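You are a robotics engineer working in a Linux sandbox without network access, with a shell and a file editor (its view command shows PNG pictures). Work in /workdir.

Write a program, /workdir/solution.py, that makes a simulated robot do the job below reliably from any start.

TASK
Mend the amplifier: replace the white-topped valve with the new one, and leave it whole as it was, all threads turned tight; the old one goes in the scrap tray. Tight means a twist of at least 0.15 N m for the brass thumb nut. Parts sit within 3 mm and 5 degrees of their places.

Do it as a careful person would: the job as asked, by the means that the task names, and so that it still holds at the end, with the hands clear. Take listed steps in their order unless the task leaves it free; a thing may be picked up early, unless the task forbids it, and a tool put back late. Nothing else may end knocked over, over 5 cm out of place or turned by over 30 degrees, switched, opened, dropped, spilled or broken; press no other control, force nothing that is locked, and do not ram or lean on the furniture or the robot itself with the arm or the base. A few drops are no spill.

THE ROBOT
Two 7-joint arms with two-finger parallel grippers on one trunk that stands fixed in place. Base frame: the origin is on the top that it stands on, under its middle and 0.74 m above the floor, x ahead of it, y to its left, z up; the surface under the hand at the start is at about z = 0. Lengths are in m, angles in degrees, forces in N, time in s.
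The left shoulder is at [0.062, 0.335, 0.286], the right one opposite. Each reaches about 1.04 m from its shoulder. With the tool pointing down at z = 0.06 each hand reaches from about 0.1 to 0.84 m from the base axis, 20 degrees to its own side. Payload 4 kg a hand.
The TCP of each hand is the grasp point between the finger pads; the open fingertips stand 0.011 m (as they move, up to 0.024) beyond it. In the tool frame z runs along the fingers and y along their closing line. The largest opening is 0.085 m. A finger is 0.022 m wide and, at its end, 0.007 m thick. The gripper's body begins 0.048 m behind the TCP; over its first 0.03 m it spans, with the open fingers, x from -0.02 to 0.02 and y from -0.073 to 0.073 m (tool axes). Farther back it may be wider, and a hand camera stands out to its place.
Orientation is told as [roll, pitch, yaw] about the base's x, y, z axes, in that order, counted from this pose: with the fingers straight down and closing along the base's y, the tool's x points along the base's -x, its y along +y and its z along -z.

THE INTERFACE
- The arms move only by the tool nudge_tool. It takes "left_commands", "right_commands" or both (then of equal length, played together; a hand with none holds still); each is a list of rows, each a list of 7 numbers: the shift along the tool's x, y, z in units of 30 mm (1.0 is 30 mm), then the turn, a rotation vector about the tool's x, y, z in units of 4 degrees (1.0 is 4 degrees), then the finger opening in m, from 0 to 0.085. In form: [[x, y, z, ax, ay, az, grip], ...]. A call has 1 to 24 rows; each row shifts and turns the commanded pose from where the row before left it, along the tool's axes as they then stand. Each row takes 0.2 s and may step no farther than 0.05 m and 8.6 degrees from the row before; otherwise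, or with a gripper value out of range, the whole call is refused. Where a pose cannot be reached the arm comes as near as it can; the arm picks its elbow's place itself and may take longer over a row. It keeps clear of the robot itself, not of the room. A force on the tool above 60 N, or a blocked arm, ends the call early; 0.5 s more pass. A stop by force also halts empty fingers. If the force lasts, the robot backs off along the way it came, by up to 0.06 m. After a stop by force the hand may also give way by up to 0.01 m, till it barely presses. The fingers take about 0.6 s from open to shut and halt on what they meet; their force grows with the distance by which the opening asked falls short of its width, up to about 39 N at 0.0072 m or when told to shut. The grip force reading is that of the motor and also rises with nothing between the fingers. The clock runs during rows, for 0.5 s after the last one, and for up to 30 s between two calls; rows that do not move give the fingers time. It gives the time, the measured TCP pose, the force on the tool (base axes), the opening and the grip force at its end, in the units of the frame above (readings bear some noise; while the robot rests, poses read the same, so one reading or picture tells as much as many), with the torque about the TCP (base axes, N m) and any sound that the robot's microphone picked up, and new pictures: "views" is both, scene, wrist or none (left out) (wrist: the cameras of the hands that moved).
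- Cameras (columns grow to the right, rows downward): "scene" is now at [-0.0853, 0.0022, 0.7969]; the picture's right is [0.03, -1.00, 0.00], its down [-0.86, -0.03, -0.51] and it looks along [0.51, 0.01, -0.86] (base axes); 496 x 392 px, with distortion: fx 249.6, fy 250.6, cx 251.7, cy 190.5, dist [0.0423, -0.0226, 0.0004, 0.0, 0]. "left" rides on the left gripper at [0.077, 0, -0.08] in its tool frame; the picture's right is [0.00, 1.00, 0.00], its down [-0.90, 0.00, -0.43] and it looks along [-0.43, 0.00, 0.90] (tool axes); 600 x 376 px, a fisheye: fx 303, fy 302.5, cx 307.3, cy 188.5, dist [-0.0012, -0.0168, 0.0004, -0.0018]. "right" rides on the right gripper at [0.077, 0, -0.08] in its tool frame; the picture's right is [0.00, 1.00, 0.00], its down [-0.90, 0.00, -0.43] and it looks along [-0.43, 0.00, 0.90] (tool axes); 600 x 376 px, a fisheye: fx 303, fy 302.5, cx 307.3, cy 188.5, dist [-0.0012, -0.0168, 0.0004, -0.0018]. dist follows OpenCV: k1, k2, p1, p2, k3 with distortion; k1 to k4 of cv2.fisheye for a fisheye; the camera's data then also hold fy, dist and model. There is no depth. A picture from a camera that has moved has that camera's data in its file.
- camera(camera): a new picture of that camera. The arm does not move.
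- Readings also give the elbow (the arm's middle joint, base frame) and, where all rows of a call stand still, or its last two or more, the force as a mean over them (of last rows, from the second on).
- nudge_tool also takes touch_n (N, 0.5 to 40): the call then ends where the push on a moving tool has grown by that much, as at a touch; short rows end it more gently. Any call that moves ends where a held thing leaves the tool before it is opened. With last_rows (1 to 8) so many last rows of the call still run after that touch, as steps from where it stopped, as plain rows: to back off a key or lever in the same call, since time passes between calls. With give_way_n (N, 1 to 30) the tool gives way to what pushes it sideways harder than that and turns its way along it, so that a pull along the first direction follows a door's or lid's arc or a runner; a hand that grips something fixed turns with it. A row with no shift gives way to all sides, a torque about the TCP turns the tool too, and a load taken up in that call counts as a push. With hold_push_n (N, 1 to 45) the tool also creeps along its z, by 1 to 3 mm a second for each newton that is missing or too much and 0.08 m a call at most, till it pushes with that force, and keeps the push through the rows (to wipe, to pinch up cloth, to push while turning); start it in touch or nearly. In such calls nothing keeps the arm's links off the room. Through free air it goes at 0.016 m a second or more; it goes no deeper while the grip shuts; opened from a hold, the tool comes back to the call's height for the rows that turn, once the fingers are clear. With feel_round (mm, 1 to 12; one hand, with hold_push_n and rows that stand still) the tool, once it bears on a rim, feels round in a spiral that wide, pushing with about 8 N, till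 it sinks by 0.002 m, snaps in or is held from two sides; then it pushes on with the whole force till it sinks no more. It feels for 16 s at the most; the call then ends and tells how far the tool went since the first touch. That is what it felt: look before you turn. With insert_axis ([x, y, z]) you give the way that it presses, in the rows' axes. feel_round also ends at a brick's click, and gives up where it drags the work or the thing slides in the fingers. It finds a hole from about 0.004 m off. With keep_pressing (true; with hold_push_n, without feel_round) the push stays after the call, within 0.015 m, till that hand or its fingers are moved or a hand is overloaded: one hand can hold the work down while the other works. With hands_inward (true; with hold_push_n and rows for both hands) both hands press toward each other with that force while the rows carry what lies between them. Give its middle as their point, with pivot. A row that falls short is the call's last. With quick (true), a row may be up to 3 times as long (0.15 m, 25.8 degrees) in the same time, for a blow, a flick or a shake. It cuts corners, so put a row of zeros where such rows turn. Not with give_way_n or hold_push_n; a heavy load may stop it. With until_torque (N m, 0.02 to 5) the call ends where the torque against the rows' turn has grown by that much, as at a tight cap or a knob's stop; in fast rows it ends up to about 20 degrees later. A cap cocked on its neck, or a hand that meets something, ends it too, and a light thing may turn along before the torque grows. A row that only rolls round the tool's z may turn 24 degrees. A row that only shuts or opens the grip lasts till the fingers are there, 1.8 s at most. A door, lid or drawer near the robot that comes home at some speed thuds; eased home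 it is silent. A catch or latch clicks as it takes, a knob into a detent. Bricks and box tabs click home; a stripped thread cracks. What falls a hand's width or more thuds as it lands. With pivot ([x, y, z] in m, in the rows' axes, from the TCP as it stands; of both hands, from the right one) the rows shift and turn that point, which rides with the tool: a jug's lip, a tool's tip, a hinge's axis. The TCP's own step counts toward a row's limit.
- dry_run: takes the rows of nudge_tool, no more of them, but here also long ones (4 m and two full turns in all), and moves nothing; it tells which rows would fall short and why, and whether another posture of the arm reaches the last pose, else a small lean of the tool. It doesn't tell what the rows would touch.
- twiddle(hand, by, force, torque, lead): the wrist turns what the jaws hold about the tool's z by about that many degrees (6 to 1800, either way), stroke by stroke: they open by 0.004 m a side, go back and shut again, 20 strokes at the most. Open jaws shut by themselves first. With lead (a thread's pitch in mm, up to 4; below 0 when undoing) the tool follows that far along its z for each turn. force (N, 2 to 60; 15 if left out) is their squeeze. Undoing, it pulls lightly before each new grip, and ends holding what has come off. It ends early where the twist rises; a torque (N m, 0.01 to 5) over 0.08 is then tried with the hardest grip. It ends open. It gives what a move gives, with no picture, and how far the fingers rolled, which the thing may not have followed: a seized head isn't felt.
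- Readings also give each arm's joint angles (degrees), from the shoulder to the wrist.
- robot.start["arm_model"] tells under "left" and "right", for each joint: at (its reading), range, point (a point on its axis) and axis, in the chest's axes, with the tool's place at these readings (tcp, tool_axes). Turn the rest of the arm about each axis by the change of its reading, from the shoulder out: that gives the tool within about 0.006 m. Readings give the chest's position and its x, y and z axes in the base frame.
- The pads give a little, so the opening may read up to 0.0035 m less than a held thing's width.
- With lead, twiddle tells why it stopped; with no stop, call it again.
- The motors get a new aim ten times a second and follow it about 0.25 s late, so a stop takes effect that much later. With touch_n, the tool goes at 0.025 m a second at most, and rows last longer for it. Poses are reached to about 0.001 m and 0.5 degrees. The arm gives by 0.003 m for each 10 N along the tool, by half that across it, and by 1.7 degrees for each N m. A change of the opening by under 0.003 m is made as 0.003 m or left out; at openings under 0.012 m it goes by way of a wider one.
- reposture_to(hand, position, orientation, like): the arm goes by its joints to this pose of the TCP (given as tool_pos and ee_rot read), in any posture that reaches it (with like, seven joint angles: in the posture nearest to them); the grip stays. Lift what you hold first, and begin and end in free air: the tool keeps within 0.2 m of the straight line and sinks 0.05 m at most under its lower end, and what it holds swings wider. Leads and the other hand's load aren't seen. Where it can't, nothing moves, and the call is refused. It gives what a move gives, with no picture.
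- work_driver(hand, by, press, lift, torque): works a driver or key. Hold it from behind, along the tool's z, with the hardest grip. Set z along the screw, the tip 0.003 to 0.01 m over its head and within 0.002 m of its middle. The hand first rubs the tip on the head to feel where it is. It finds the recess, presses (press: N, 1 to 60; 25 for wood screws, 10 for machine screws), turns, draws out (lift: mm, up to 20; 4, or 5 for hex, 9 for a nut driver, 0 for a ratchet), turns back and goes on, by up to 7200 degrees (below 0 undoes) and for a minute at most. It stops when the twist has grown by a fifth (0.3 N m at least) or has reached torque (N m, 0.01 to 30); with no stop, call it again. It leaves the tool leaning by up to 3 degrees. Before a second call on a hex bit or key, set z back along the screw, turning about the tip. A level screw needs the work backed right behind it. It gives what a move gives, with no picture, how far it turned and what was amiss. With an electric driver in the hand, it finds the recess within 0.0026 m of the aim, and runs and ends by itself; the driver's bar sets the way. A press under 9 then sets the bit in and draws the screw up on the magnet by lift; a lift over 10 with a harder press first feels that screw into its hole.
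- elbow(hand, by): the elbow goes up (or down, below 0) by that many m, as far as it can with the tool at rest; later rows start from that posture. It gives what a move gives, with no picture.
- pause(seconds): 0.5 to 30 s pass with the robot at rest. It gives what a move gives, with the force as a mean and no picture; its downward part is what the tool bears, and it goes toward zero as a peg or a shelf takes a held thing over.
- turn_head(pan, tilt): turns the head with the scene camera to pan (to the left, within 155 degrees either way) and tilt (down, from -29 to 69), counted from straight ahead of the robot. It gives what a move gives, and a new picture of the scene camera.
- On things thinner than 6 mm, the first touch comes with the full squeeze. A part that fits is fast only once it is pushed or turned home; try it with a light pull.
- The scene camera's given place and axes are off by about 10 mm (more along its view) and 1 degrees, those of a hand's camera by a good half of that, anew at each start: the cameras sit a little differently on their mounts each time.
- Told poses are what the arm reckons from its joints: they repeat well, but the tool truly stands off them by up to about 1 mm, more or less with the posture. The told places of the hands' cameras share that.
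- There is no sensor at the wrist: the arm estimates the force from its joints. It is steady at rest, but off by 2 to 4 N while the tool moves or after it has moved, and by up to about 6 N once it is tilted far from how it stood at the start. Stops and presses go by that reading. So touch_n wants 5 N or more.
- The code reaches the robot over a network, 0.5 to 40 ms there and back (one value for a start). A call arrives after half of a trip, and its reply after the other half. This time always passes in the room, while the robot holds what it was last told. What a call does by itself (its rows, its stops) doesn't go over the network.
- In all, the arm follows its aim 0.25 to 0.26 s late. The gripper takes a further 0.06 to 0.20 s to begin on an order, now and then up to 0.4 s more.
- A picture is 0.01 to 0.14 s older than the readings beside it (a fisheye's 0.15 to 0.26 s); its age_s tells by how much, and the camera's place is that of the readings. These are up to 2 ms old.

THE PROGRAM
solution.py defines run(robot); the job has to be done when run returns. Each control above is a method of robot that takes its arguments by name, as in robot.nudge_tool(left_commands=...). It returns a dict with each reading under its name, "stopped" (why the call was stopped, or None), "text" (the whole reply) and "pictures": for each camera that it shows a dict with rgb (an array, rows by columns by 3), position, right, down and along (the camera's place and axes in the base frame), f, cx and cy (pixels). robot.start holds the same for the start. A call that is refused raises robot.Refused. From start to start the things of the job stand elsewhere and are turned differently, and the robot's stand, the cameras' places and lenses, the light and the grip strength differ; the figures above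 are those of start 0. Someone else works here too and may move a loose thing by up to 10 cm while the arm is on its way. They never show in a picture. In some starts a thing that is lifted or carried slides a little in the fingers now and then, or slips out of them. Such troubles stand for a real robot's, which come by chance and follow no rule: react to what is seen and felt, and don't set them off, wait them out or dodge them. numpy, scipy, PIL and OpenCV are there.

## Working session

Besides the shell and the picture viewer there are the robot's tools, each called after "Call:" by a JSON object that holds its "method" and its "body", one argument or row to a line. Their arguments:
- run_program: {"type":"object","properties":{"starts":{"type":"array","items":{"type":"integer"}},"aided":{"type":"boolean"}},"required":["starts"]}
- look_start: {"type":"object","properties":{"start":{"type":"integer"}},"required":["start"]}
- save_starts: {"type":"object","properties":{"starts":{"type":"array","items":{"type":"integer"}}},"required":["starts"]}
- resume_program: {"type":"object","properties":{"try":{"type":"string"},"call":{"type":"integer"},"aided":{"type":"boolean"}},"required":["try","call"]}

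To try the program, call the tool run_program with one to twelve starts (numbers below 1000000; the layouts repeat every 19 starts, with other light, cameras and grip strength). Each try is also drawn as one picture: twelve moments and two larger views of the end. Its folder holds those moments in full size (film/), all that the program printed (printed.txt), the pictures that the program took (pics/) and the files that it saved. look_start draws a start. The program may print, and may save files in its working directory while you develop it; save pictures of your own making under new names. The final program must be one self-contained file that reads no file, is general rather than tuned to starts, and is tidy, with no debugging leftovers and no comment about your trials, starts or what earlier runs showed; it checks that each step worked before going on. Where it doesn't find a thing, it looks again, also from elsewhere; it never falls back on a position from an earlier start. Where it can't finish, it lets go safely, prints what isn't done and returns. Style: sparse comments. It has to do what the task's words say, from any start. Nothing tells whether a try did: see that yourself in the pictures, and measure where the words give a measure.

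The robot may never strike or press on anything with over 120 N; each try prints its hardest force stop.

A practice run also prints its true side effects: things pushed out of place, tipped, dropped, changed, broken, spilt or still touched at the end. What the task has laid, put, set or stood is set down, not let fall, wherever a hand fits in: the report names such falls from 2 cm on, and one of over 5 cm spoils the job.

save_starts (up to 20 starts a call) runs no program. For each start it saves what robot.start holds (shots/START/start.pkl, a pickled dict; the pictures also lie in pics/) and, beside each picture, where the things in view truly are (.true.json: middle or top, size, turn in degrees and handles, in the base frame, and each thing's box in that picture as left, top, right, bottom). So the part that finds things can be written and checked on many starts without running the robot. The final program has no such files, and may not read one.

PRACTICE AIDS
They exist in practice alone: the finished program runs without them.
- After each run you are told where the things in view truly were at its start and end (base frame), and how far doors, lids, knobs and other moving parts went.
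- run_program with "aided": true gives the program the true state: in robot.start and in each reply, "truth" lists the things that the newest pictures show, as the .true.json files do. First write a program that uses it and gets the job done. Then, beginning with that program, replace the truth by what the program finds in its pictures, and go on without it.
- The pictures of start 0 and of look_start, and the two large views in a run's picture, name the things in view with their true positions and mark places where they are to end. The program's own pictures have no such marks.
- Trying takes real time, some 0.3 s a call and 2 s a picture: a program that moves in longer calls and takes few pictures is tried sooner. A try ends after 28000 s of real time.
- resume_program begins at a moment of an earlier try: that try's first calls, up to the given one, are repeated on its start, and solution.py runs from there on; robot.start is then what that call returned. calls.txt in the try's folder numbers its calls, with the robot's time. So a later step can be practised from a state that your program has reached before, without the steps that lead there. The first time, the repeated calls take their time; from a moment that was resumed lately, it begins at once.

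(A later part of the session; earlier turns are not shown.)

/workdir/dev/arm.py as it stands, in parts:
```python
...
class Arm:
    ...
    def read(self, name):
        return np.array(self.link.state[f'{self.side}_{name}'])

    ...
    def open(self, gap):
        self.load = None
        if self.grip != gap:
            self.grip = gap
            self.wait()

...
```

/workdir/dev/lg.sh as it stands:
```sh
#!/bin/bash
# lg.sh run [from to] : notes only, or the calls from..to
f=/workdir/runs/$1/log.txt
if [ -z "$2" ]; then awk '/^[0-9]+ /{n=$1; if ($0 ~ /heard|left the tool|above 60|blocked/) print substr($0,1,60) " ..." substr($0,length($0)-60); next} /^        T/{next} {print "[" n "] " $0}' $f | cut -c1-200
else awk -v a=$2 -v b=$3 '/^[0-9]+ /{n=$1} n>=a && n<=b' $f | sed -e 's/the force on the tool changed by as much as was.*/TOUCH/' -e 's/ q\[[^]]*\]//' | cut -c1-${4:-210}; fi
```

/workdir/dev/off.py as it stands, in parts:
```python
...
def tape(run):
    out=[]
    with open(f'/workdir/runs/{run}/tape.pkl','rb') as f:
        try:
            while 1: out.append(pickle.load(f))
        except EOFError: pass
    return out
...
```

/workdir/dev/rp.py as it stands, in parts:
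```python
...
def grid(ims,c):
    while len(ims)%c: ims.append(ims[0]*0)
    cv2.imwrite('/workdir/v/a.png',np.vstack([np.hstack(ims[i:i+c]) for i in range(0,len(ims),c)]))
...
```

```bash
cd /workdir && dev/lg.sh 091_start139 208 223 200;  dev/lg.sh 091_start139 272 293 200; dev/lg.sh 091_start142 124 222 170 | grep -v "picture"
```

```text
208  search.look_round.look.picture R 
209 393.3 search.look_round.cross.travel R24  [295.7,-202.3,209.4] [0.2,0.0,119.3] F[1.1,0.8,-0.1] g40.0 
210 394.3 search.look_round.look.picture R {'seconds': 0.5} [295.7,-202.3,209.3] [0.2,0.0,119.5] F[1.1,0.8,-0.2] g40.0 
211  search.look_round.look.picture R 
valve spots [0.87, 0.94]
best [   0.2803   -0.2159    0.0247 -138.8793] [0.52]
top level new valve 55.117719650268555
found new valve [ 0.2803 -0.2159  0.0247] -138.8792764735923 -138.8792764735923 [   0.2781   -0.212     0.0247 -137.8717]
212 395.8 take_valve.take_lying_valve.open.wait R1  [295.7,-202.3,209.3] [0.2,0.0,119.5] F[1.2,0.8,-0.2] g43.9 
213 399.3 take_valve.take_lying_valve.cross.travel R14  [304.3,-195.4,209.8] [0.1,-9.7,-138.7] F[3.0,2.0,0.4] g43.9 
214 400.4 take_valve.take_lying_valve.cross.travel R3  [304.2,-195.4,106.3] [0.1,-9.8,-138.8] F[3.2,-0.2,0.7] g43.9 
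215 401.4 take_valve.take_lying_valve.look.picture R {'seconds': 0.5} [303.9,-195.7,106.3] [0.1,-9.7,-138.8] F[3.2,0.1,1.0] g43.9 
216  take_valve.take_lying_valve.look.picture R 
valve spots [0.97]
best [   0.2793   -0.2164    0.0247 -139.2928] [0.53]
top level new valve 82.960812886556
valve [ 0.2793 -0.2164  0.0247] -139.2928045563572
217 402.4 fit_new_valve.take_valve.take_lying_valve.move R1  [299.6,-199.3,76.9] [0.1,-9.7,-139.3] F[0.6,1.5,1.0] g43.9 
218 404.9 fit_new_valve.take_valve.take_lying_valve.feel R10 {'touch_n': 7} [294.1,-204.5,37.5] [0.1,-9.7,-139.3] F[-0.5,2.9,1.6] g43.9 
219 406.5 take_lying_valve.take.shut.wait R1  [294.2,-204.5,37.6] [0.1,-9.7,-139.3] F[-0.5,3.0,1.5] g32.0 
        T valve [282,-217,25] -57.0 94
220 407.8 take_valve.take_lying_valve.back_off.move R4  [299.4,-199.5,77.1] [0.1,-9.6,-139.3] F[3.2,3.0,0.1] g32.0 
        T valve [287,-212,64] -57.0 94
221 409.7 present.cross.rise.move R7  [299.2,-199.9,240.0] [0.1,-9.7,-139.4] F[0.5,1.9,-0.8] g31.2 
        T valve [294,-205,199] -128.0 167
222 414.1 fit_new_valve.present.cross.travel R19  [329.9,-13.0,251.2] [0.9,-82.0,89.0] F[1.5,1.0,0.2] g31.2 
        T valve [331,29,246] 157.0 95
223 417.8 fit_new_valve.present.cross.swing L {'like': '[50,-3,0,108,0,75,-74]'} [239.6,112.8,315.1] [0.1,-0.1,-156.3] F[1.8,2.0,1.5] g56.0 
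        T valve [331,29,246] 158.0 95
272 485.7 fit_new_valve.present.pass_up.travel L1  [330.2,32.8,337.0] [-19.4,4.7,14.3] F[0.2,1.2,-2.1] g56.4 
273 488.2 fit_new_valve.present.pass_up.feel L10 {'touch_n': 7} [330.4,15.4,290.0] [-19.4,4.7,14.3] F[1.5,2.3,1.3] g56.4 
        T valve [330,30,246] 157.0 95
274 489.3 pass_up.take.shut.wait L1  [330.4,15.8,289.9] [-19.9,4.8,14.3] F[1.3,1.9,-0.3] g0.0 
TROUBLE the left hand shut to 0.0000 m instead of 0.0287 m
275 490.6 let_go.recover L4  [330.3,32.9,337.3] [-19.9,4.7,14.3] F[-0.3,1.6,-1.7] g0.0 
276 491.8 let_go.recover.open.wait L1  [329.7,33.1,336.9] [-19.8,4.7,14.2] F[-0.7,1.1,-1.4] g44.5 
277 494.5 let_go.recover.feel R11 {'touch_n': 12} [330.2,-40.9,255.3] [0.3,-81.8,90.0] F[2.0,3.2,0.4] g31.2 
        T valve [331,1,250] 157.0 95
278 496.1 hold_level.use.park.swing L {'like': '[50,-3,0,108,0,75,136]'} [239.8,113.7,315.8] [-0.1,0.1,-6.3] F[1.3,0.1,0.0] g44.5 
279 499.4 hold_level.use.park.swing L {'like': '[20,-28,0,48,0,105,137]'} [212.7,272.9,775.9] [-44.1,-36.8,38.5] F[1.6,0.3,-1.5] g44.5 
280 503.6 free_spot.look_round.cross.travel R18  [320.5,-209.0,244.6] [-0.4,0.0,-153.8] F[1.5,1.3,1.7] g31.2 
        T valve [320,-209,202] -143.0 177
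281 504.6 free_spot.look_round.look.picture R {'seconds': 0.5} [320.8,-208.9,244.4] [-0.5,-0.1,-153.9] F[1.6,1.1,1.1] g31.2 
        T valve [321,-209,202] -143.0 177
282  free_spot.look_round.look.picture R 
283 508.0 free_spot.look_round.cross.travel R10  [320.5,189.9,245.4] [0.0,0.2,-116.1] F[-0.2,-0.1,1.4] g31.2 
        T valve [321,190,200] -105.0 178
284 509.0 free_spot.look_round.look.picture R {'seconds': 0.5} [320.5,189.9,245.6] [0.0,0.2,-116.1] F[-0.1,0.0,1.4] g31.2 
285  free_spot.look_round.look.picture R 
TROUBLE no room was found on the board
286 511.5 recover.feel R10 {'touch_n': 12} [320.1,189.6,276.0] [0.0,0.3,-116.1] F[2.1,2.0,1.0] g31.2 
        T valve [321,189,231] -105.0 178
287 514.2 let_go.recover.feel R11 {'touch_n': 12} [319.9,189.3,305.8] [0.0,0.2,-116.1] F[0.5,1.9,-0.5] g31.2 
        T valve [321,189,260] -105.0 178
288 517.1 free_spot.look_round.cross.travel R11  [319.5,-209.7,245.3] [0.0,0.0,-154.5] F[1.6,1.6,0.3] g0.0 heard: thud | stopped in row 11 (right hand): the held thing left the tool; the commanded pos
        T valve [284,-317,43] -147.0 175
TROUBLE the new valve slipped out of the right hand
289 518.4 recover R4  [319.6,-209.5,295.7] [0.1,0.0,-154.4] F[2.4,1.5,0.3] g0.0 
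        T valve [233,-314,15] -74.0 93
290 519.9 recover.open.wait R1  [319.6,-209.4,295.6] [0.1,0.0,-154.4] F[2.4,1.4,0.3] g43.9 
291 521.2 let_go.recover R4  [319.3,-210.1,345.3] [0.1,0.1,-154.4] F[0.9,1.7,-0.3] g43.9 
292 523.4 let_go.park.swing R {'like': '[50,-3,0,108,0,75,2]'} [240.1,-114.0,315.8] [0.1,0.0,-128.2] F[-0.2,3.0,1.2] g43.9 
293 526.7 let_go.park.swing R {'like': '[20,-28,0,48,0,105,2]'} [212.7,-273.6,775.7] [2.6,54.8,-156.7] F[-0.4,0.7,2.4] g43.9 
cpu 20.718164759
124 252.3 look_round.cross.rise.move L2  [257.5,-107.6,241.0] [-0.1,0.0,23.9] F[-0.7,-1.4,2.4] g44.3 
125 256.2 free_spot.look_round.cross.travel L17  [320.0,188.7,240.0] [0.2,0.2,150.8] F[-1.0,-0.9,1.1] g44.3 
128 261.2 sight_amplifier.look_round.cross.travel L17  [221.1,-11.8,209.1] [-0.1,-0.1,24.7] F[-1.7,-1.4,1.0] g44.3 
131 267.6 sight_amplifier.look_round.cross.travel L24  [221.2,-11.8,209.2] [-0.2,0.0,-155.0] F[0.7,-1.3,1.8] g44.3 
best [ 0.2499 -0.0112  0.0325 -0.08  ] [0.37 0.37 0.37 0.37 0.37 0.37]
amp [ 0.2214 -0.0112  0.    ] -0.07942620677179914 [0.34 0.4 ]
lid [-0.0002  0.0003  0.0013] -0.14556237459472557 0.8781725888324873
134 270.3 remove_cage.reach_for.open.wait L1  [221.1,-11.8,209.1] [-0.3,0.0,-155.2] F[0.7,-1.7,1.5] g68.5 
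135 273.8 remove_cage.reach_for.cross.travel L15  [221.4,-11.6,209.6] [-0.3,-0.1,90.3] F[-0.9,-0.1,0.6] g68.5 
136 274.5 remove_cage.reach_for.cross.travel L1  [220.6,-11.8,196.4] [-0.2,-0.2,90.4] F[-1.1,-0.3,2.5] g68.5 
137 277.0 take_nut.remove_cage.reach_for.feel L10 {'touch_n': 7} [220.9,-11.7,146.1] [-0.2,-0.2,90.4] F[-2.6,-2.2,1.9] g68.5 
138 278.6 remove_cage.take.shut.wait L1  [220.8,-11.6,146.0] [-0.2,-0.2,89.9] F[-1.7,-1.0,2.0] g49.9 
139 280.1 take_nut.remove_cage.back_off.move L5  [220.8,-12.1,166.2] [-0.2,-0.1,90.0] F[-2.0,-0.9,-0.5] g49.9 
        T black valve cage [221,-11,125] -90.0 0
140 282.2 take_nut.remove_cage.back_off.move L8  [220.6,-11.3,257.2] [-0.3,-0.1,90.0] F[-0.9,0.0,-0.7] g49.9 
        T black valve cage [221,-10,216] -90.0 0
release left [0.3276 0.1878 0.09  ] [ 0.      0.0035 -1.    ] [ 0. -0.  1.]
141 284.0 set_down.touch_down.cross.travel L6  [326.0,187.8,255.0] [-0.3,-0.1,90.0] F[-3.2,-2.0,-2.1] g49.9 
        T black valve cage [326,189,214] -90.0 0
142 285.1 set_down.touch_down.cross.travel L3  [326.2,188.0,135.3] [0.1,-0.3,90.0] F[-1.4,-1.1,0.7] g49.9 
        T black valve cage [326,190,94] -90.0 0
143 287.2 put_aside.set_down.touch_down.feel L8 {'touch_n': 7} [326.3,188.0,95.5] [0.2,-0.3,90.0] F[-1.9,-1.9,0.1] g49.9 
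        T black valve cage [326,190,55] -90.0 1
144 289.1 put_aside.set_down.touch_down.feel L15 {'touch_n': 7} [326.4,188.1,89.8] [0.2,-0.2,90.0] F[-2.9,1.2,3.0] g49.9 stopped in row 7 (left hand): TOUCH
        T black valve cage [326,190,49] -90.0 0
145 290.3 put_aside.set_down.touch_down.feel L10 {'touch_n': 7} [326.3,188.0,89.8] [0.1,-0.2,90.0] F[-2.2,0.1,2.8] g49.9 stopped in row 4 (left hand): TOUCH
146 291.4 put_aside.set_down.open.wait L1  [326.3,188.0,89.8] [0.1,-0.2,90.0] F[-1.6,-0.3,2.1] g68.5 
        T black valve cage [325,190,49] -90.0 0
147 292.9 put_aside.set_down.back_off.move L5  [326.3,187.6,150.3] [0.0,-0.2,90.0] F[-1.3,-0.9,0.9] g68.5 
148 294.5 look_round.cross.rise.move L5  [325.9,187.2,270.4] [0.0,-0.2,89.9] F[-1.2,-3.2,0.4] g68.5 
149 297.0 search.look_round.cross.travel L10  [326.5,188.2,270.0] [0.0,0.0,16.1] F[-1.7,-2.5,0.8] g68.5 
152 300.9 search.look_round.cross.travel L12  [326.6,188.2,269.7] [0.0,-0.1,106.3] F[-0.4,-1.9,0.7] g68.5 
155 304.9 search.look_round.cross.travel L12  [326.7,188.4,269.8] [0.2,0.1,-163.8] F[-0.7,-1.8,0.2] g68.5 
158 308.8 search.look_round.cross.travel L12  [326.4,188.6,270.0] [-0.1,0.0,-73.9] F[-1.8,0.6,1.0] g68.5 
cage [0.3259 0.1888 0.0499] [0.004  0.0052 1.    ] -0.19662221731206103 0.7075757575757575 3.2735642113265837 8.742953926249708
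upright [0.326  0.1889 0.009 ] 0.706060606060606
best [ 0.326   0.1889  0.049  -0.2238] [0.71]
found cage [0.326  0.1889 0.049 ] -0.2238000808909306 0.0 [ 0.3263  0.1884  0.049  -0.1454]
161 316.3 free_spot.look_round.cross.travel L22  [319.7,-211.9,238.6] [0.1,0.0,115.1] F[-2.1,0.6,0.9] g68.5 
164 320.3 sight_amplifier.look_round.cross.travel L12  [222.1,-11.3,208.8] [0.2,0.1,-155.3] F[-1.3,-1.8,1.0] g68.5 
167 326.6 sight_amplifier.look_round.cross.travel L24  [221.8,-11.5,209.0] [-0.2,-0.2,24.5] F[-0.4,-0.7,0.8] g68.5 
best [ 0.2495 -0.0112  0.0325 -0.088 ] [0.4 0.4 0.4 0.4 0.4 0.4]
amp [ 0.221  -0.0111  0.    ] -0.07383682290765908 [0.49 0.33]
nut [ 0.221  -0.0111  0.1498] 0.0 0.0
170 329.5 search.look_round.cross.travel L3  [256.8,-98.2,208.0] [0.2,0.1,23.9] F[-1.1,-1.4,1.8] g68.5 
173 336.0 search.look_round.cross.travel L24  [256.3,-97.6,209.0] [0.1,-0.1,-156.1] F[-1.5,-0.3,1.4] g68.5 
best [ 0.2557 -0.0978  0.0776  0.    ] [0.97]
found nut [ 0.2557 -0.0978  0.0776] 0.0 103.464817663404 [ 0.2559 -0.0976  0.0776  0.    ]
TROUBLE no way was found to take the nut
176 341.1 remove_nut.take_nut.recover L4  [256.5,-97.5,259.0] [0.1,-0.1,-156.2] F[-1.2,-2.5,2.0] g68.5 
177 344.1 free_spot.look_round.cross.travel L12  [319.9,-211.5,239.7] [-0.2,-0.3,115.4] F[-2.4,-2.3,0.9] g68.5 
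180 348.1 sight_amplifier.look_round.cross.travel L12  [221.4,-11.2,210.2] [0.1,0.2,-155.1] F[-2.2,-1.2,1.6] g68.5 
183 354.4 sight_amplifier.look_round.cross.travel L24  [220.9,-11.5,209.8] [-0.1,-0.3,24.6] F[-1.6,-0.3,1.4] g68.5 
best [ 0.2498 -0.0113  0.0325 -0.0657] [0.39 0.39 0.38 0.38 0.38 0.38]
amp [ 0.2213 -0.0112  0.    ] -0.07123620159061997 [0.48 0.3 ]
nut [ 0.2213 -0.0112  0.1498] 0.0 0.0
186 357.3 search.look_round.cross.travel L3  [255.7,-98.4,209.5] [0.2,-0.1,24.4] F[-2.1,-0.3,0.5] g68.5 
189 363.7 search.look_round.cross.travel L24  [255.7,-98.0,209.4] [0.2,0.2,-155.7] F[-2.0,-1.1,1.1] g68.5 
best [ 0.2561 -0.0977  0.0776  0.    ] [0.98]
found nut [ 0.2561 -0.0977  0.0776] 0.0 103.28224249278733 [ 0.2557 -0.0978  0.0776  0.    ]
192 368.9 pick_up.reach_for.open.wait L1  [255.5,-98.0,209.6] [0.2,0.2,-155.9] F[-1.5,-1.6,1.1] g26.0 
193 369.8 pick_up.reach_for.cross.travel L2  [262.2,-96.5,209.6] [0.1,0.2,-166.8] F[-4.7,-0.6,2.2] g26.0 
194 370.7 pick_up.reach_for.cross.travel L2  [262.5,-96.4,139.5] [-0.2,0.1,-166.6] F[-1.8,-0.1,1.7] g26.0 
195 371.4 reach_for.cross.travel.arrive L1  [261.4,-96.1,141.8] [0.0,0.1,-166.6] F[-0.2,-0.3,2.9] g26.0 
196 372.1 reach_for.cross.travel.arrive L1  [262.2,-96.4,140.2] [-0.1,0.1,-166.6] F[-1.7,-0.2,2.1] g26.0 
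197 374.4 take_nut.pick_up.reach_for.feel L9 {'touch_n': 7} [262.4,-96.7,99.9] [-0.1,0.1,-166.6] F[-2.6,-2.1,0.9] g26.0 
close [-0.0024 -0.0009  0.    ] 0.0 0.5
200 376.5 pick_up.take.shut.wait L1  [262.4,-96.5,100.8] [0.0,0.1,-166.6] F[-1.2,-1.3,1.1] g12.7 
        T brass thumb nut [256,-97,78] 13.0 90
201 378.1 touch_down.cross.rise.move L5  [261.9,-96.3,210.4] [0.0,0.1,-166.6] F[-1.1,-1.7,0.7] g12.7 
        T brass thumb nut [256,-97,187] 13.0 90
202 380.8 set_down.touch_down.cross.travel L11  [296.8,-210.1,210.1] [0.1,0.1,113.1] F[-1.9,-0.1,0.7] g12.7 
        T brass thumb nut [295,-203,187] -67.0 90
203 382.1 set_down.touch_down.cross.travel L4  [297.0,-210.0,90.4] [0.1,0.3,113.2] F[-2.5,-1.2,1.6] g12.7 
        T brass thumb nut [295,-203,67] -67.0 90
204 384.2 put_aside.set_down.touch_down.feel L8 {'touch_n': 7} [297.4,-210.1,50.6] [0.1,0.2,113.2] F[-1.8,-1.7,1.5] g12.7 
        T brass thumb nut [295,-203,27] -67.0 90
205 386.4 put_aside.set_down.touch_down.feel L14 {'touch_n': 7} [297.0,-209.8,45.2] [0.1,0.2,113.2] F[-3.0,-1.9,2.0] g12.7 stopped in row 8 (left hand): TOUCH
        T brass thumb nut [295,-202,22] -67.0 90
206 387.8 put_aside.set_down.touch_down.feel L11 {'touch_n': 7} [297.0,-209.9,45.2] [0.1,0.2,113.2] F[-3.0,-1.9,2.1] g12.7 stopped in row 5 (left hand): TOUCH
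207 389.1 put_aside.set_down.open.wait L1  [297.0,-209.9,45.1] [0.1,0.2,113.2] F[-3.0,-1.8,1.5] g38.4 
        T brass thumb nut [294,-200,22] -67.0 90
208 390.6 put_aside.set_down.back_off.move L5  [297.2,-209.5,105.1] [0.1,0.3,113.2] F[-2.2,-1.6,2.5] g38.4 
209 392.7 look_round.cross.rise.move L7  [297.4,-209.9,270.2] [0.1,0.3,113.2] F[-2.1,-1.1,1.3] g38.4 
210 397.8 search.look_round.cross.travel L23  [325.5,189.3,269.7] [0.2,-0.2,-74.0] F[-0.5,0.8,1.6] g38.4 
213 401.7 search.look_round.cross.travel L12  [326.2,188.4,269.5] [-0.1,0.0,-164.0] F[-3.1,-1.5,2.3] g38.4 
216 405.7 search.look_round.cross.travel L12  [326.0,188.8,270.2] [0.0,0.1,106.2] F[-3.3,-0.3,1.6] g38.4 
219 409.6 search.look_round.cross.travel L12  [326.1,188.3,269.8] [-0.1,-0.1,16.0] F[-2.0,-2.4,0.4] g38.4 
cage [0.326  0.1887 0.0499] [-0.0006  0.0044  1.    ] 179.79522303189378 0.7227272727272728 3.183424260119379 8.848236228866742
upright [0.326  0.1888 0.009 ] 0.7181818181818181
best [  0.326    0.1888   0.049  179.7955] [0.72]
found cage [0.326  0.1888 0.049 ] 179.79546223595034 0.0 [ 0.326   0.1889  0.049  -0.2238]
222 414.0 sight_amplifier.look_round.cross.travel L6  [221.4,-12.1,209.4] [0.2,0.1,24.8] F[-0.7,-1.0,1.4] g38.4 
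```

```bash
cd /workdir && for s in 133 134 143 135; do n=$(dev/lg.sh 091_start$s | grep TROUBLE | head -1 | sed 's/^\[\([0-9]*\)\].*/\1/'); echo "== $s $n"; dev/lg.sh 091_start$s $((n-7)) $((n+3)) 190 | grep -v picture; done; cat > dev/t52.py <<'EOF'
exec(open('/workdir/dev/rp.py').read())
t=tape('091_start139')
grid([t[n][2]['pictures']['right']['rgb'][...,::-1] for n in (216,282,285)],3)
EOF
python dev/t52.py
```

```text
== 133 321
best [ 0.3491 -0.0097  0.0325  0.224 ] [0.36 0.36 0.36 0.36 0.36 0.36]
amp [ 0.3206 -0.0098  0.    ] 0.22347272361898646 [0.54 0.21]
316 561.2 pick_up.reach_for.open.wait L1  [319.7,-9.8,209.5] [0.0,-0.3,37.3] F[-0.6,-0.4,1.2] g68.5 
317 563.2 pick_up.reach_for.cross.travel L7  [425.6,190.4,210.0] [-0.1,0.0,90.1] F[-1.5,-0.3,-0.1] g68.5 
318 564.1 pick_up.reach_for.cross.travel L2  [425.6,190.5,130.9] [0.0,0.0,89.9] F[-0.4,0.5,1.6] g68.5 
        T black valve cage [406,193,49] -89.0 1
319 564.8 reach_for.cross.travel.arrive L1  [426.6,189.7,130.7] [-0.1,0.0,89.9] F[-1.3,-0.1,1.4] g68.5 
        T black valve cage [378,198,49] -87.0 0
320 566.8 refit_cage.pick_up.reach_for.feel L8 {'touch_n': 7} [427.2,189.9,105.5] [0.0,0.0,90.0] F[-0.8,0.0,2.6] g68.5 stopped in row 7 (left hand): TOUCH
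321 567.9 refit_cage.pick_up.reach_for.feel L4 {'touch_n': 7} [427.3,189.9,105.4] [0.1,0.0,90.0] F[-0.1,-0.7,2.8] g68.5 stopped in row 3 (left hand): TOUCH
TROUBLE the fingers met something beside the cage
322 569.1 recover L4  [427.1,190.0,155.9] [-0.1,0.0,90.0] F[-0.4,-0.5,-1.2] g68.5 
323 570.7 look_round.cross.rise.move L5  [426.3,189.1,270.1] [-0.2,0.1,90.0] F[-1.7,1.0,-1.1] g68.5 
324 573.1 search.look_round.cross.travel L9  [425.5,189.2,269.3] [0.1,-0.3,23.1] F[-2.0,0.9,-0.2] g68.5 
== 134 351
344 629.5 stand_cage.reach_for.cross.travel L24  [417.1,288.9,269.9] [-2.5,2.6,127.4] F[-0.2,0.2,0.6] g85.3 
345 631.0 stand_cage.reach_for.cross.travel L5  [414.0,288.8,269.1] [-4.0,0.7,89.4] F[0.3,-0.4,0.4] g85.3 
346 632.2 stand_cage.reach_for.cross.travel L3  [414.3,288.9,150.9] [-3.9,0.7,89.6] F[0.5,0.5,0.2] g85.3 
347 632.9 reach_for.cross.travel.arrive L1  [415.3,289.1,152.4] [-4.0,0.7,90.1] F[0.4,0.3,-0.4] g85.3 
348 633.6 reach_for.cross.travel.arrive L1  [414.0,289.8,151.0] [-3.9,0.7,90.1] F[0.8,0.4,-0.6] g85.3 
349 634.3 reach_for.cross.travel.arrive L1  [414.5,288.8,152.4] [-4.0,0.7,90.1] F[0.8,0.7,-0.7] g85.3 
350 637.4 refit_cage.stand_cage.reach_for.feel L13 {'touch_n': 7} [417.9,288.3,103.3] [-4.2,0.6,90.1] F[0.3,0.6,1.1] g85.3 stopped in row 13 (left hand): TOUCH
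        T black valve cage [359,303,49] -91.0 0
351 638.5 refit_cage.stand_cage.reach_for.feel L3 {'touch_n': 7} [417.7,288.3,103.4] [-4.2,0.6,90.1] F[0.2,0.8,1.1] g85.3 stopped in row 3 (left hand): TOUCH
TROUBLE the fingers met something beside the cage
352 639.8 recover L4  [413.6,288.9,153.3] [-4.4,0.6,90.1] F[-0.5,-0.1,-0.1] g85.3 
353 642.1 look_round.cross.rise.move L5  [415.1,288.4,268.8] [-4.3,0.6,90.1] F[-0.5,0.0,0.9] g85.3 
354 644.0 search.look_round.cross.travel L7  [422.4,288.7,268.8] [-0.1,-0.1,38.4] F[0.2,0.3,-0.3] g85.3 
== 143 316
309 568.0 sight_amplifier.look_round.cross.travel L24  [270.9,39.2,209.5] [0.0,-0.3,35.0] F[-2.1,-2.2,2.6] g44.0 
best [0.2997 0.0395 0.0325 0.0115] [0.34 0.34 0.34 0.34 0.34 0.34]
amp [0.2712 0.0395 0.    ] 0.01048769560760989 [0.48 0.22]
312 570.9 pick_up.reach_for.open.wait L1  [270.9,39.1,209.3] [0.0,-0.3,35.2] F[-2.1,-2.2,2.5] g68.0 
313 573.0 pick_up.reach_for.cross.travel L7  [376.1,237.7,210.2] [-0.1,-0.2,90.0] F[-2.5,-1.6,0.1] g68.0 
314 573.9 pick_up.reach_for.cross.travel L2  [376.5,237.3,130.0] [0.0,-0.3,89.8] F[-2.3,-0.7,0.2] g68.0 
        T black valve cage [372,238,49] -90.0 0
315 575.9 refit_cage.pick_up.reach_for.feel L8 {'touch_n': 7} [377.6,237.2,105.8] [0.0,-0.2,89.9] F[-1.5,-1.1,0.6] g68.3 stopped in row 7 (left hand): TOUCH
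        T black valve cage [330,238,49] -90.0 0
316 576.9 refit_cage.pick_up.reach_for.feel L4 {'touch_n': 7} [377.1,237.1,105.8] [0.0,-0.2,89.9] F[-1.6,-2.0,3.8] g68.3 stopped in row 3 (left hand): TOUCH
TROUBLE the fingers met something beside the cage
317 578.4 recover L4  [376.8,237.4,155.7] [-0.2,-0.3,89.8] F[-0.1,-0.9,-1.3] g68.0 
318 579.9 look_round.cross.rise.move L5  [375.8,237.6,269.5] [-0.3,-0.2,89.9] F[-1.1,-1.7,-0.1] g68.0 
319 582.0 search.look_round.cross.travel L8  [375.7,237.4,269.2] [-0.2,-0.1,27.5] F[0.5,-1.0,0.1] g68.0 
== 135 293
best [ 0.2988  0.0417  0.0325 -0.0227] [0.48 0.48 0.48 0.48 0.48 0.48]
amp [0.2703 0.0417 0.    ] -0.035140284757687545 [0.39 0.58]
287 521.1 fit_new_valve.insert.cross.travel R16  [269.9,7.9,237.3] [-0.2,-0.2,-89.4] F[-0.3,1.3,0.4] g28.1 
        T valve [270,8,203] -76.0 1
288 525.5 fit_new_valve.insert.feel R19 {'touch_n': 7} [269.6,7.5,147.6] [-0.3,-0.2,-89.5] F[-0.5,0.4,0.6] g28.1 
        T valve [269,7,114] -77.0 1
289 526.2 fit_new_valve.insert.arrive R1  [270.4,7.3,146.5] [-0.7,0.3,-90.0] F[-0.6,0.6,0.6] g28.1 
        T valve [270,7,113] -77.0 1
290 526.9 fit_new_valve.insert.arrive R1  [270.3,7.5,146.6] [-0.2,0.3,-90.0] F[-0.4,0.7,0.5] g28.1 
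        T valve [270,8,113] -77.0 1
291 528.5 fit_new_valve.insert.feel R20 {'touch_n': 6} [270.3,7.7,144.5] [-0.2,0.2,-90.0] F[-0.2,-0.1,1.3] g28.1 stopped in row 5 (right hand): TOUCH
        T valve [270,8,110] -77.0 1
292 529.7 fit_new_valve.insert.feel R18 {'touch_n': 6} [270.4,7.8,144.5] [-0.2,0.2,-90.0] F[-0.1,-0.1,1.2] g28.1 stopped in row 4 (right hand): TOUCH
293 534.1 fit_new_valve.insert.wait R2 {'hold_push_n': 8, 'feel_round': 4} [270.2,4.9,132.1] [0.2,0.1,-90.0] F[-0.2,-0.3,0.6] g28.1 the right tool went since the first touch: [-0.0005, -0.00
        T valve [270,5,98] -77.0 2
TROUBLE the pins do not go into the socket
294 536.6 recover.feel R10 {'touch_n': 12} [270.1,4.8,162.2] [0.2,0.1,-90.0] F[-0.7,-0.7,-0.5] g28.1 
        T valve [270,5,128] -77.0 2
295 537.9 inspect.cross.rise.move R4  [270.1,4.3,260.2] [0.3,0.2,-90.0] F[0.0,-0.1,-1.4] g28.1 
        T valve [270,5,226] -77.0 2
296 540.7 line_up_key.inspect.cross.travel R11  [330.6,-14.8,290.1] [19.3,4.9,-14.3] F[-1.4,0.3,-0.2] g28.1 
        T valve [331,-3,258] -2.0 21
```

View /workdir/v/a.png

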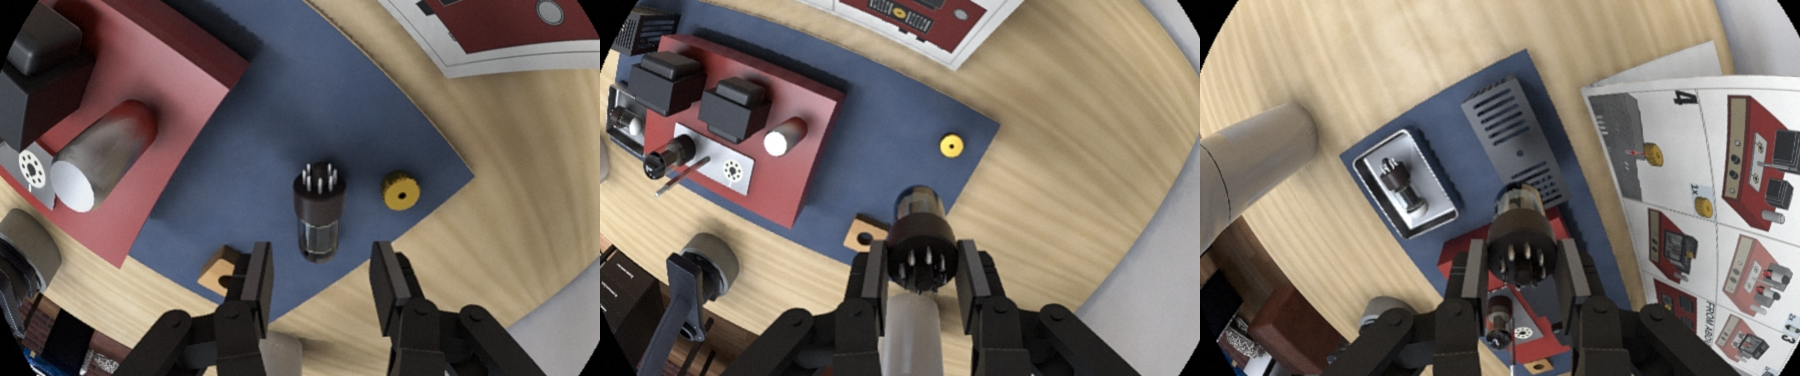

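```bash
cd /workdir && dev/lg.sh 091_start135 | sed -n '/found new valve/,$p' | head -40; dev/lg.sh 091_start135 255 287 170 | grep -v "picture"; dev/lg.sh 091_start135 293 293 400
```

```text
[210] found new valve [ 0.2351 -0.2315  0.0247] 96.0496718640568 96.0496718640568 [ 0.2156 -0.2351  0.0233  0.    ]
[219] valve spots [0.81]
[219] best [ 0.236  -0.2324  0.0233  0.    ] [0.31]
[219] top level new valve 0.0
[219] valve [ 0.236  -0.2324  0.0233] 95.75043500211045
[252] ridge [100.3109 -11.5491]
[252] held [-0.0018  0.0002  0.0661] [ 0.0452 -0.0072 -0.999 ] 74.72052974985768 -11.549073778575575 [331, 71] [ 0.3299 -0.0058  0.267 ]
[252] off 176.25758208873583
[277] ridge [114.5172 -58.4309]
[277] held [0.0002 0.0003 0.0666] [ 0.0018 -0.006  -1.    ] -148.2334216717898 -58.43091842944341 [332, 69] [ 0.3295 -0.0053  0.2667]
[277] off 0.19745912189858927
[286] best [ 0.2988  0.0417  0.0325 -0.0227] [0.48 0.48 0.48 0.48 0.48 0.48]
[286] amp [0.2703 0.0417 0.    ] -0.035140284757687545 [0.39 0.58]
[293] TROUBLE the pins do not go into the socket
[309] ridge [117.1401  12.635 ]
[309] held [0.0014 0.0004 0.0743] [-0.0208 -0.0084 -0.9997] -89.81263915626177 12.635008891588228 [379, 81] [ 0.33   -0.0033  0.2591]
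[309] off -12.445894093980144
[318] best [ 0.2989  0.0417  0.0325 -0.0049] [0.49 0.49 0.49 0.49 0.48 0.48]
[318] amp [0.2703 0.0417 0.    ] -0.007252166964127852 [0.6  0.39]
326 599.0 fit_new_valve.insert.wait R10 {'hold_push_n': 25}  ...] F[-4.2,-6.0,24.7] g28.1 q[54,26,-5,110,3,45,17] heard: snap
[333] ridge [69.0902  1.3083]
[333] ridge [52.2749  1.2624]
[333] key error 1.3083238694654256 1.2623599528362774
[349] cage [0.3748 0.2405 0.0501] [ 0.0148 -0.0075  0.9999] 179.9585689000095 0.65 3.066798514500065 8.402321532347736
[349] upright [0.3751 0.2406 0.009 ] 0.6378787878787879
[349] best [   0.3751    0.2406    0.049  -179.9458] [0.64]
[349] found cage [0.3751 0.2406 0.049 ] -179.9457758962409 0.0 [0.3751 0.2403 0.049  0.1195]
[355] best [0.2994 0.0403 0.0325 0.1658] [0.37 0.37 0.37 0.37 0.37 0.37]
[355] amp [0.2709 0.0402 0.    ] 0.16898105112363376 [0.28 0.48]
[361] close [ 0.0002 -0.0001  0.    ] 359.310917327124 0.36153846153846153
[370] amp still 0.5
[384] best [0.2994 0.0403 0.0325 0.162 ] [0.3 0.3 0.3 0.3 0.3 0.3]
[384] amp [0.2709 0.0402 0.    ] 0.16143359179351852 [0.26 0.34]
[384] lid [-0.0003 -0.0005  0.0017] -0.11731556129071141 0.839622641509434
[390] best [0.2993 0.0403 0.0325 0.1867] [0.28 0.28 0.28 0.28 0.28 0.28]
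[390] amp [0.2708 0.0402 0.    ] 0.18536128916053035 [0.34 0.23]
[390] nut [0.2708 0.0402 0.1498] 0.0 0.0
[396] best [ 0.3462 -0.1503  0.0155  0.    ] [1.]
[396] found nut [ 0.3462 -0.1503  0.0155] 0.0 0.0 [ 0.3462 -0.15    0.0155  0.    ]
[403] close [-0.0005  0.0007  0.    ] 0.0 1.0
255 467.6 fit_new_valve.line_up_key.pass_down.move L1  [330.6,50.0,265.3] [5.5,-72.3,-96.0] F[1.7,0.4,-1.8] g56.4 
256 470.0 fit_new_valve.line_up_key.pass_down.feel L9 {'touch_n': 7} [330.9,11.6,253.2] [5.2,-72.3,-95.6] F[1.3,-0.1,-1.3] g56.4 
257 471.6 pass_down.take.shut.wait L1  [330.6,11.9,253.2] [5.0,-72.2,-95.1] F[1.9,-0.6,-1.2] g31.2 
258 472.7 line_up_key.pass_down.open.wait R1  [330.2,-14.2,289.7] [9.5,17.5,-60.3] F[-0.8,0.4,0.8] g55.9 
259 473.6 line_up_key.pass_down.back_off.move R2  [330.2,-19.4,304.9] [9.6,17.5,-60.4] F[-0.8,1.1,-1.2] g55.9 
260 478.7 fit_new_valve.line_up_key.pass_up.travel R23  [328.7,-17.8,304.8] [-10.8,-14.1,122.6] F[-0.9,0.0,0.2] g55.9 
261 479.8 fit_new_valve.line_up_key.pass_up.feel R3 {'touch_n': 7} [329.0,-12.8,290.3] [-10.7,-14.1,122.9] F[-0.5,0.8,1.8] g55.9 
262 481.5 pass_up.take.shut.wait R1  [329.1,-12.9,290.2] [-10.8,-14.1,122.8] F[-0.6,0.9,2.0] g28.9 
        T valve [330,-5,265] 123.0 18
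263 482.4 line_up_key.pass_up.open.wait L1  [330.5,11.9,253.7] [5.0,-72.2,-95.2] F[0.9,-0.3,-2.7] g55.9 
264 483.7 line_up_key.pass_up.back_off.move L4  [331.3,60.6,268.7] [5.1,-72.1,-95.2] F[2.1,-0.3,-2.3] g55.9 
265 485.6 line_up_key.inspect.cross.travel R7  [329.4,-13.7,290.1] [5.1,-18.8,74.1] F[-0.7,1.1,1.1] g28.9 
        T valve [330,-5,265] 74.0 20
266 486.3 line_up_key.inspect.cross.travel L1  [330.7,59.7,271.2] [0.6,-70.5,-90.6] F[1.6,0.3,-2.1] g55.9 
        T valve [330,-5,265] 75.0 20
269 490.2 fit_new_valve.line_up_key.inspect.travel R12  [330.4,-13.8,290.1] [-19.0,-5.3,165.9] F[-0.9,-0.5,-0.2] g28.9 
        T valve [331,-5,265] 166.0 19
272 494.2 fit_new_valve.line_up_key.inspect.travel R12  [329.9,-13.7,290.0] [-5.3,18.9,-106.0] F[-0.4,0.0,0.2] g28.9 
        T valve [330,-5,265] -106.0 19
275 498.2 fit_new_valve.line_up_key.inspect.travel R12  [329.9,-14.0,290.1] [19.1,5.2,-13.9] F[-0.7,0.8,0.5] g28.3 
        T valve [330,-5,265] -7.0 20
ridge [114.5172 -58.4309]
held [0.0002 0.0003 0.0666] [ 0.0018 -0.006  -1.    ] -148.2334216717898 -58.43091842944341 [332, 69] [ 0.3295 -0.0053  0.2667]
off 0.19745912189858927
278 500.4 fit_new_valve.line_up_key.back_off.move L3  [329.7,125.4,294.3] [0.9,-70.0,-90.6] F[1.5,-1.3,-0.9] g55.9 
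279 504.4 fit_new_valve.use.park.swing L {'like': '[50,-3,0,108,0,75,-27]'} [240.3,113.2,315.0] [-0.2,-0.1,156.9] F[0.3,0.2,-0.1] g55.9 
280 507.8 fit_new_valve.use.park.swing L {'like': '[20,-28,0,48,0,105,-27]'} [213.2,272.9,775.6] [32.5,46.9,-159.0] F[0.9,-0.8,1.5] g55.9 
281 509.3 sight_amplifier.look_round.cross.travel R4  [270.8,40.7,244.8] [0.0,-0.2,-29.2] F[-0.4,-0.3,-0.2] g28.3 
        T valve [271,40,218] -21.0 1
        T valve [271,41,218] -21.0 1
284 515.6 sight_amplifier.look_round.cross.travel R24  [270.3,40.7,244.8] [0.2,-0.2,150.8] F[-1.0,2.0,-0.3] g28.1 
        T valve [271,41,211] 164.0 1
        T valve [271,40,211] 164.0 1
best [ 0.2988  0.0417  0.0325 -0.0227] [0.48 0.48 0.48 0.48 0.48 0.48]
amp [0.2703 0.0417 0.    ] -0.035140284757687545 [0.39 0.58]
287 521.1 fit_new_valve.insert.cross.travel R16  [269.9,7.9,237.3] [-0.2,-0.2,-89.4] F[-0.3,1.3,0.4] g28.1 
        T valve [270,8,203] -76.0 1
293 534.1 fit_new_valve.insert.wait R2 {'hold_push_n': 8, 'feel_round': 4} [270.2,4.9,132.1] [0.2,0.1,-90.0] F[-0.2,-0.3,0.6] g28.1 the right tool went since the first touch: [-0.0005, -0.003, -0.0122] | stopped in row 2 (right hand): it sank and bears again, or is held from two sides; the commanded pose is now the measured one
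        T valve [270,5,98] -77.0 2
TROUBLE the pins do not go into the socket
```

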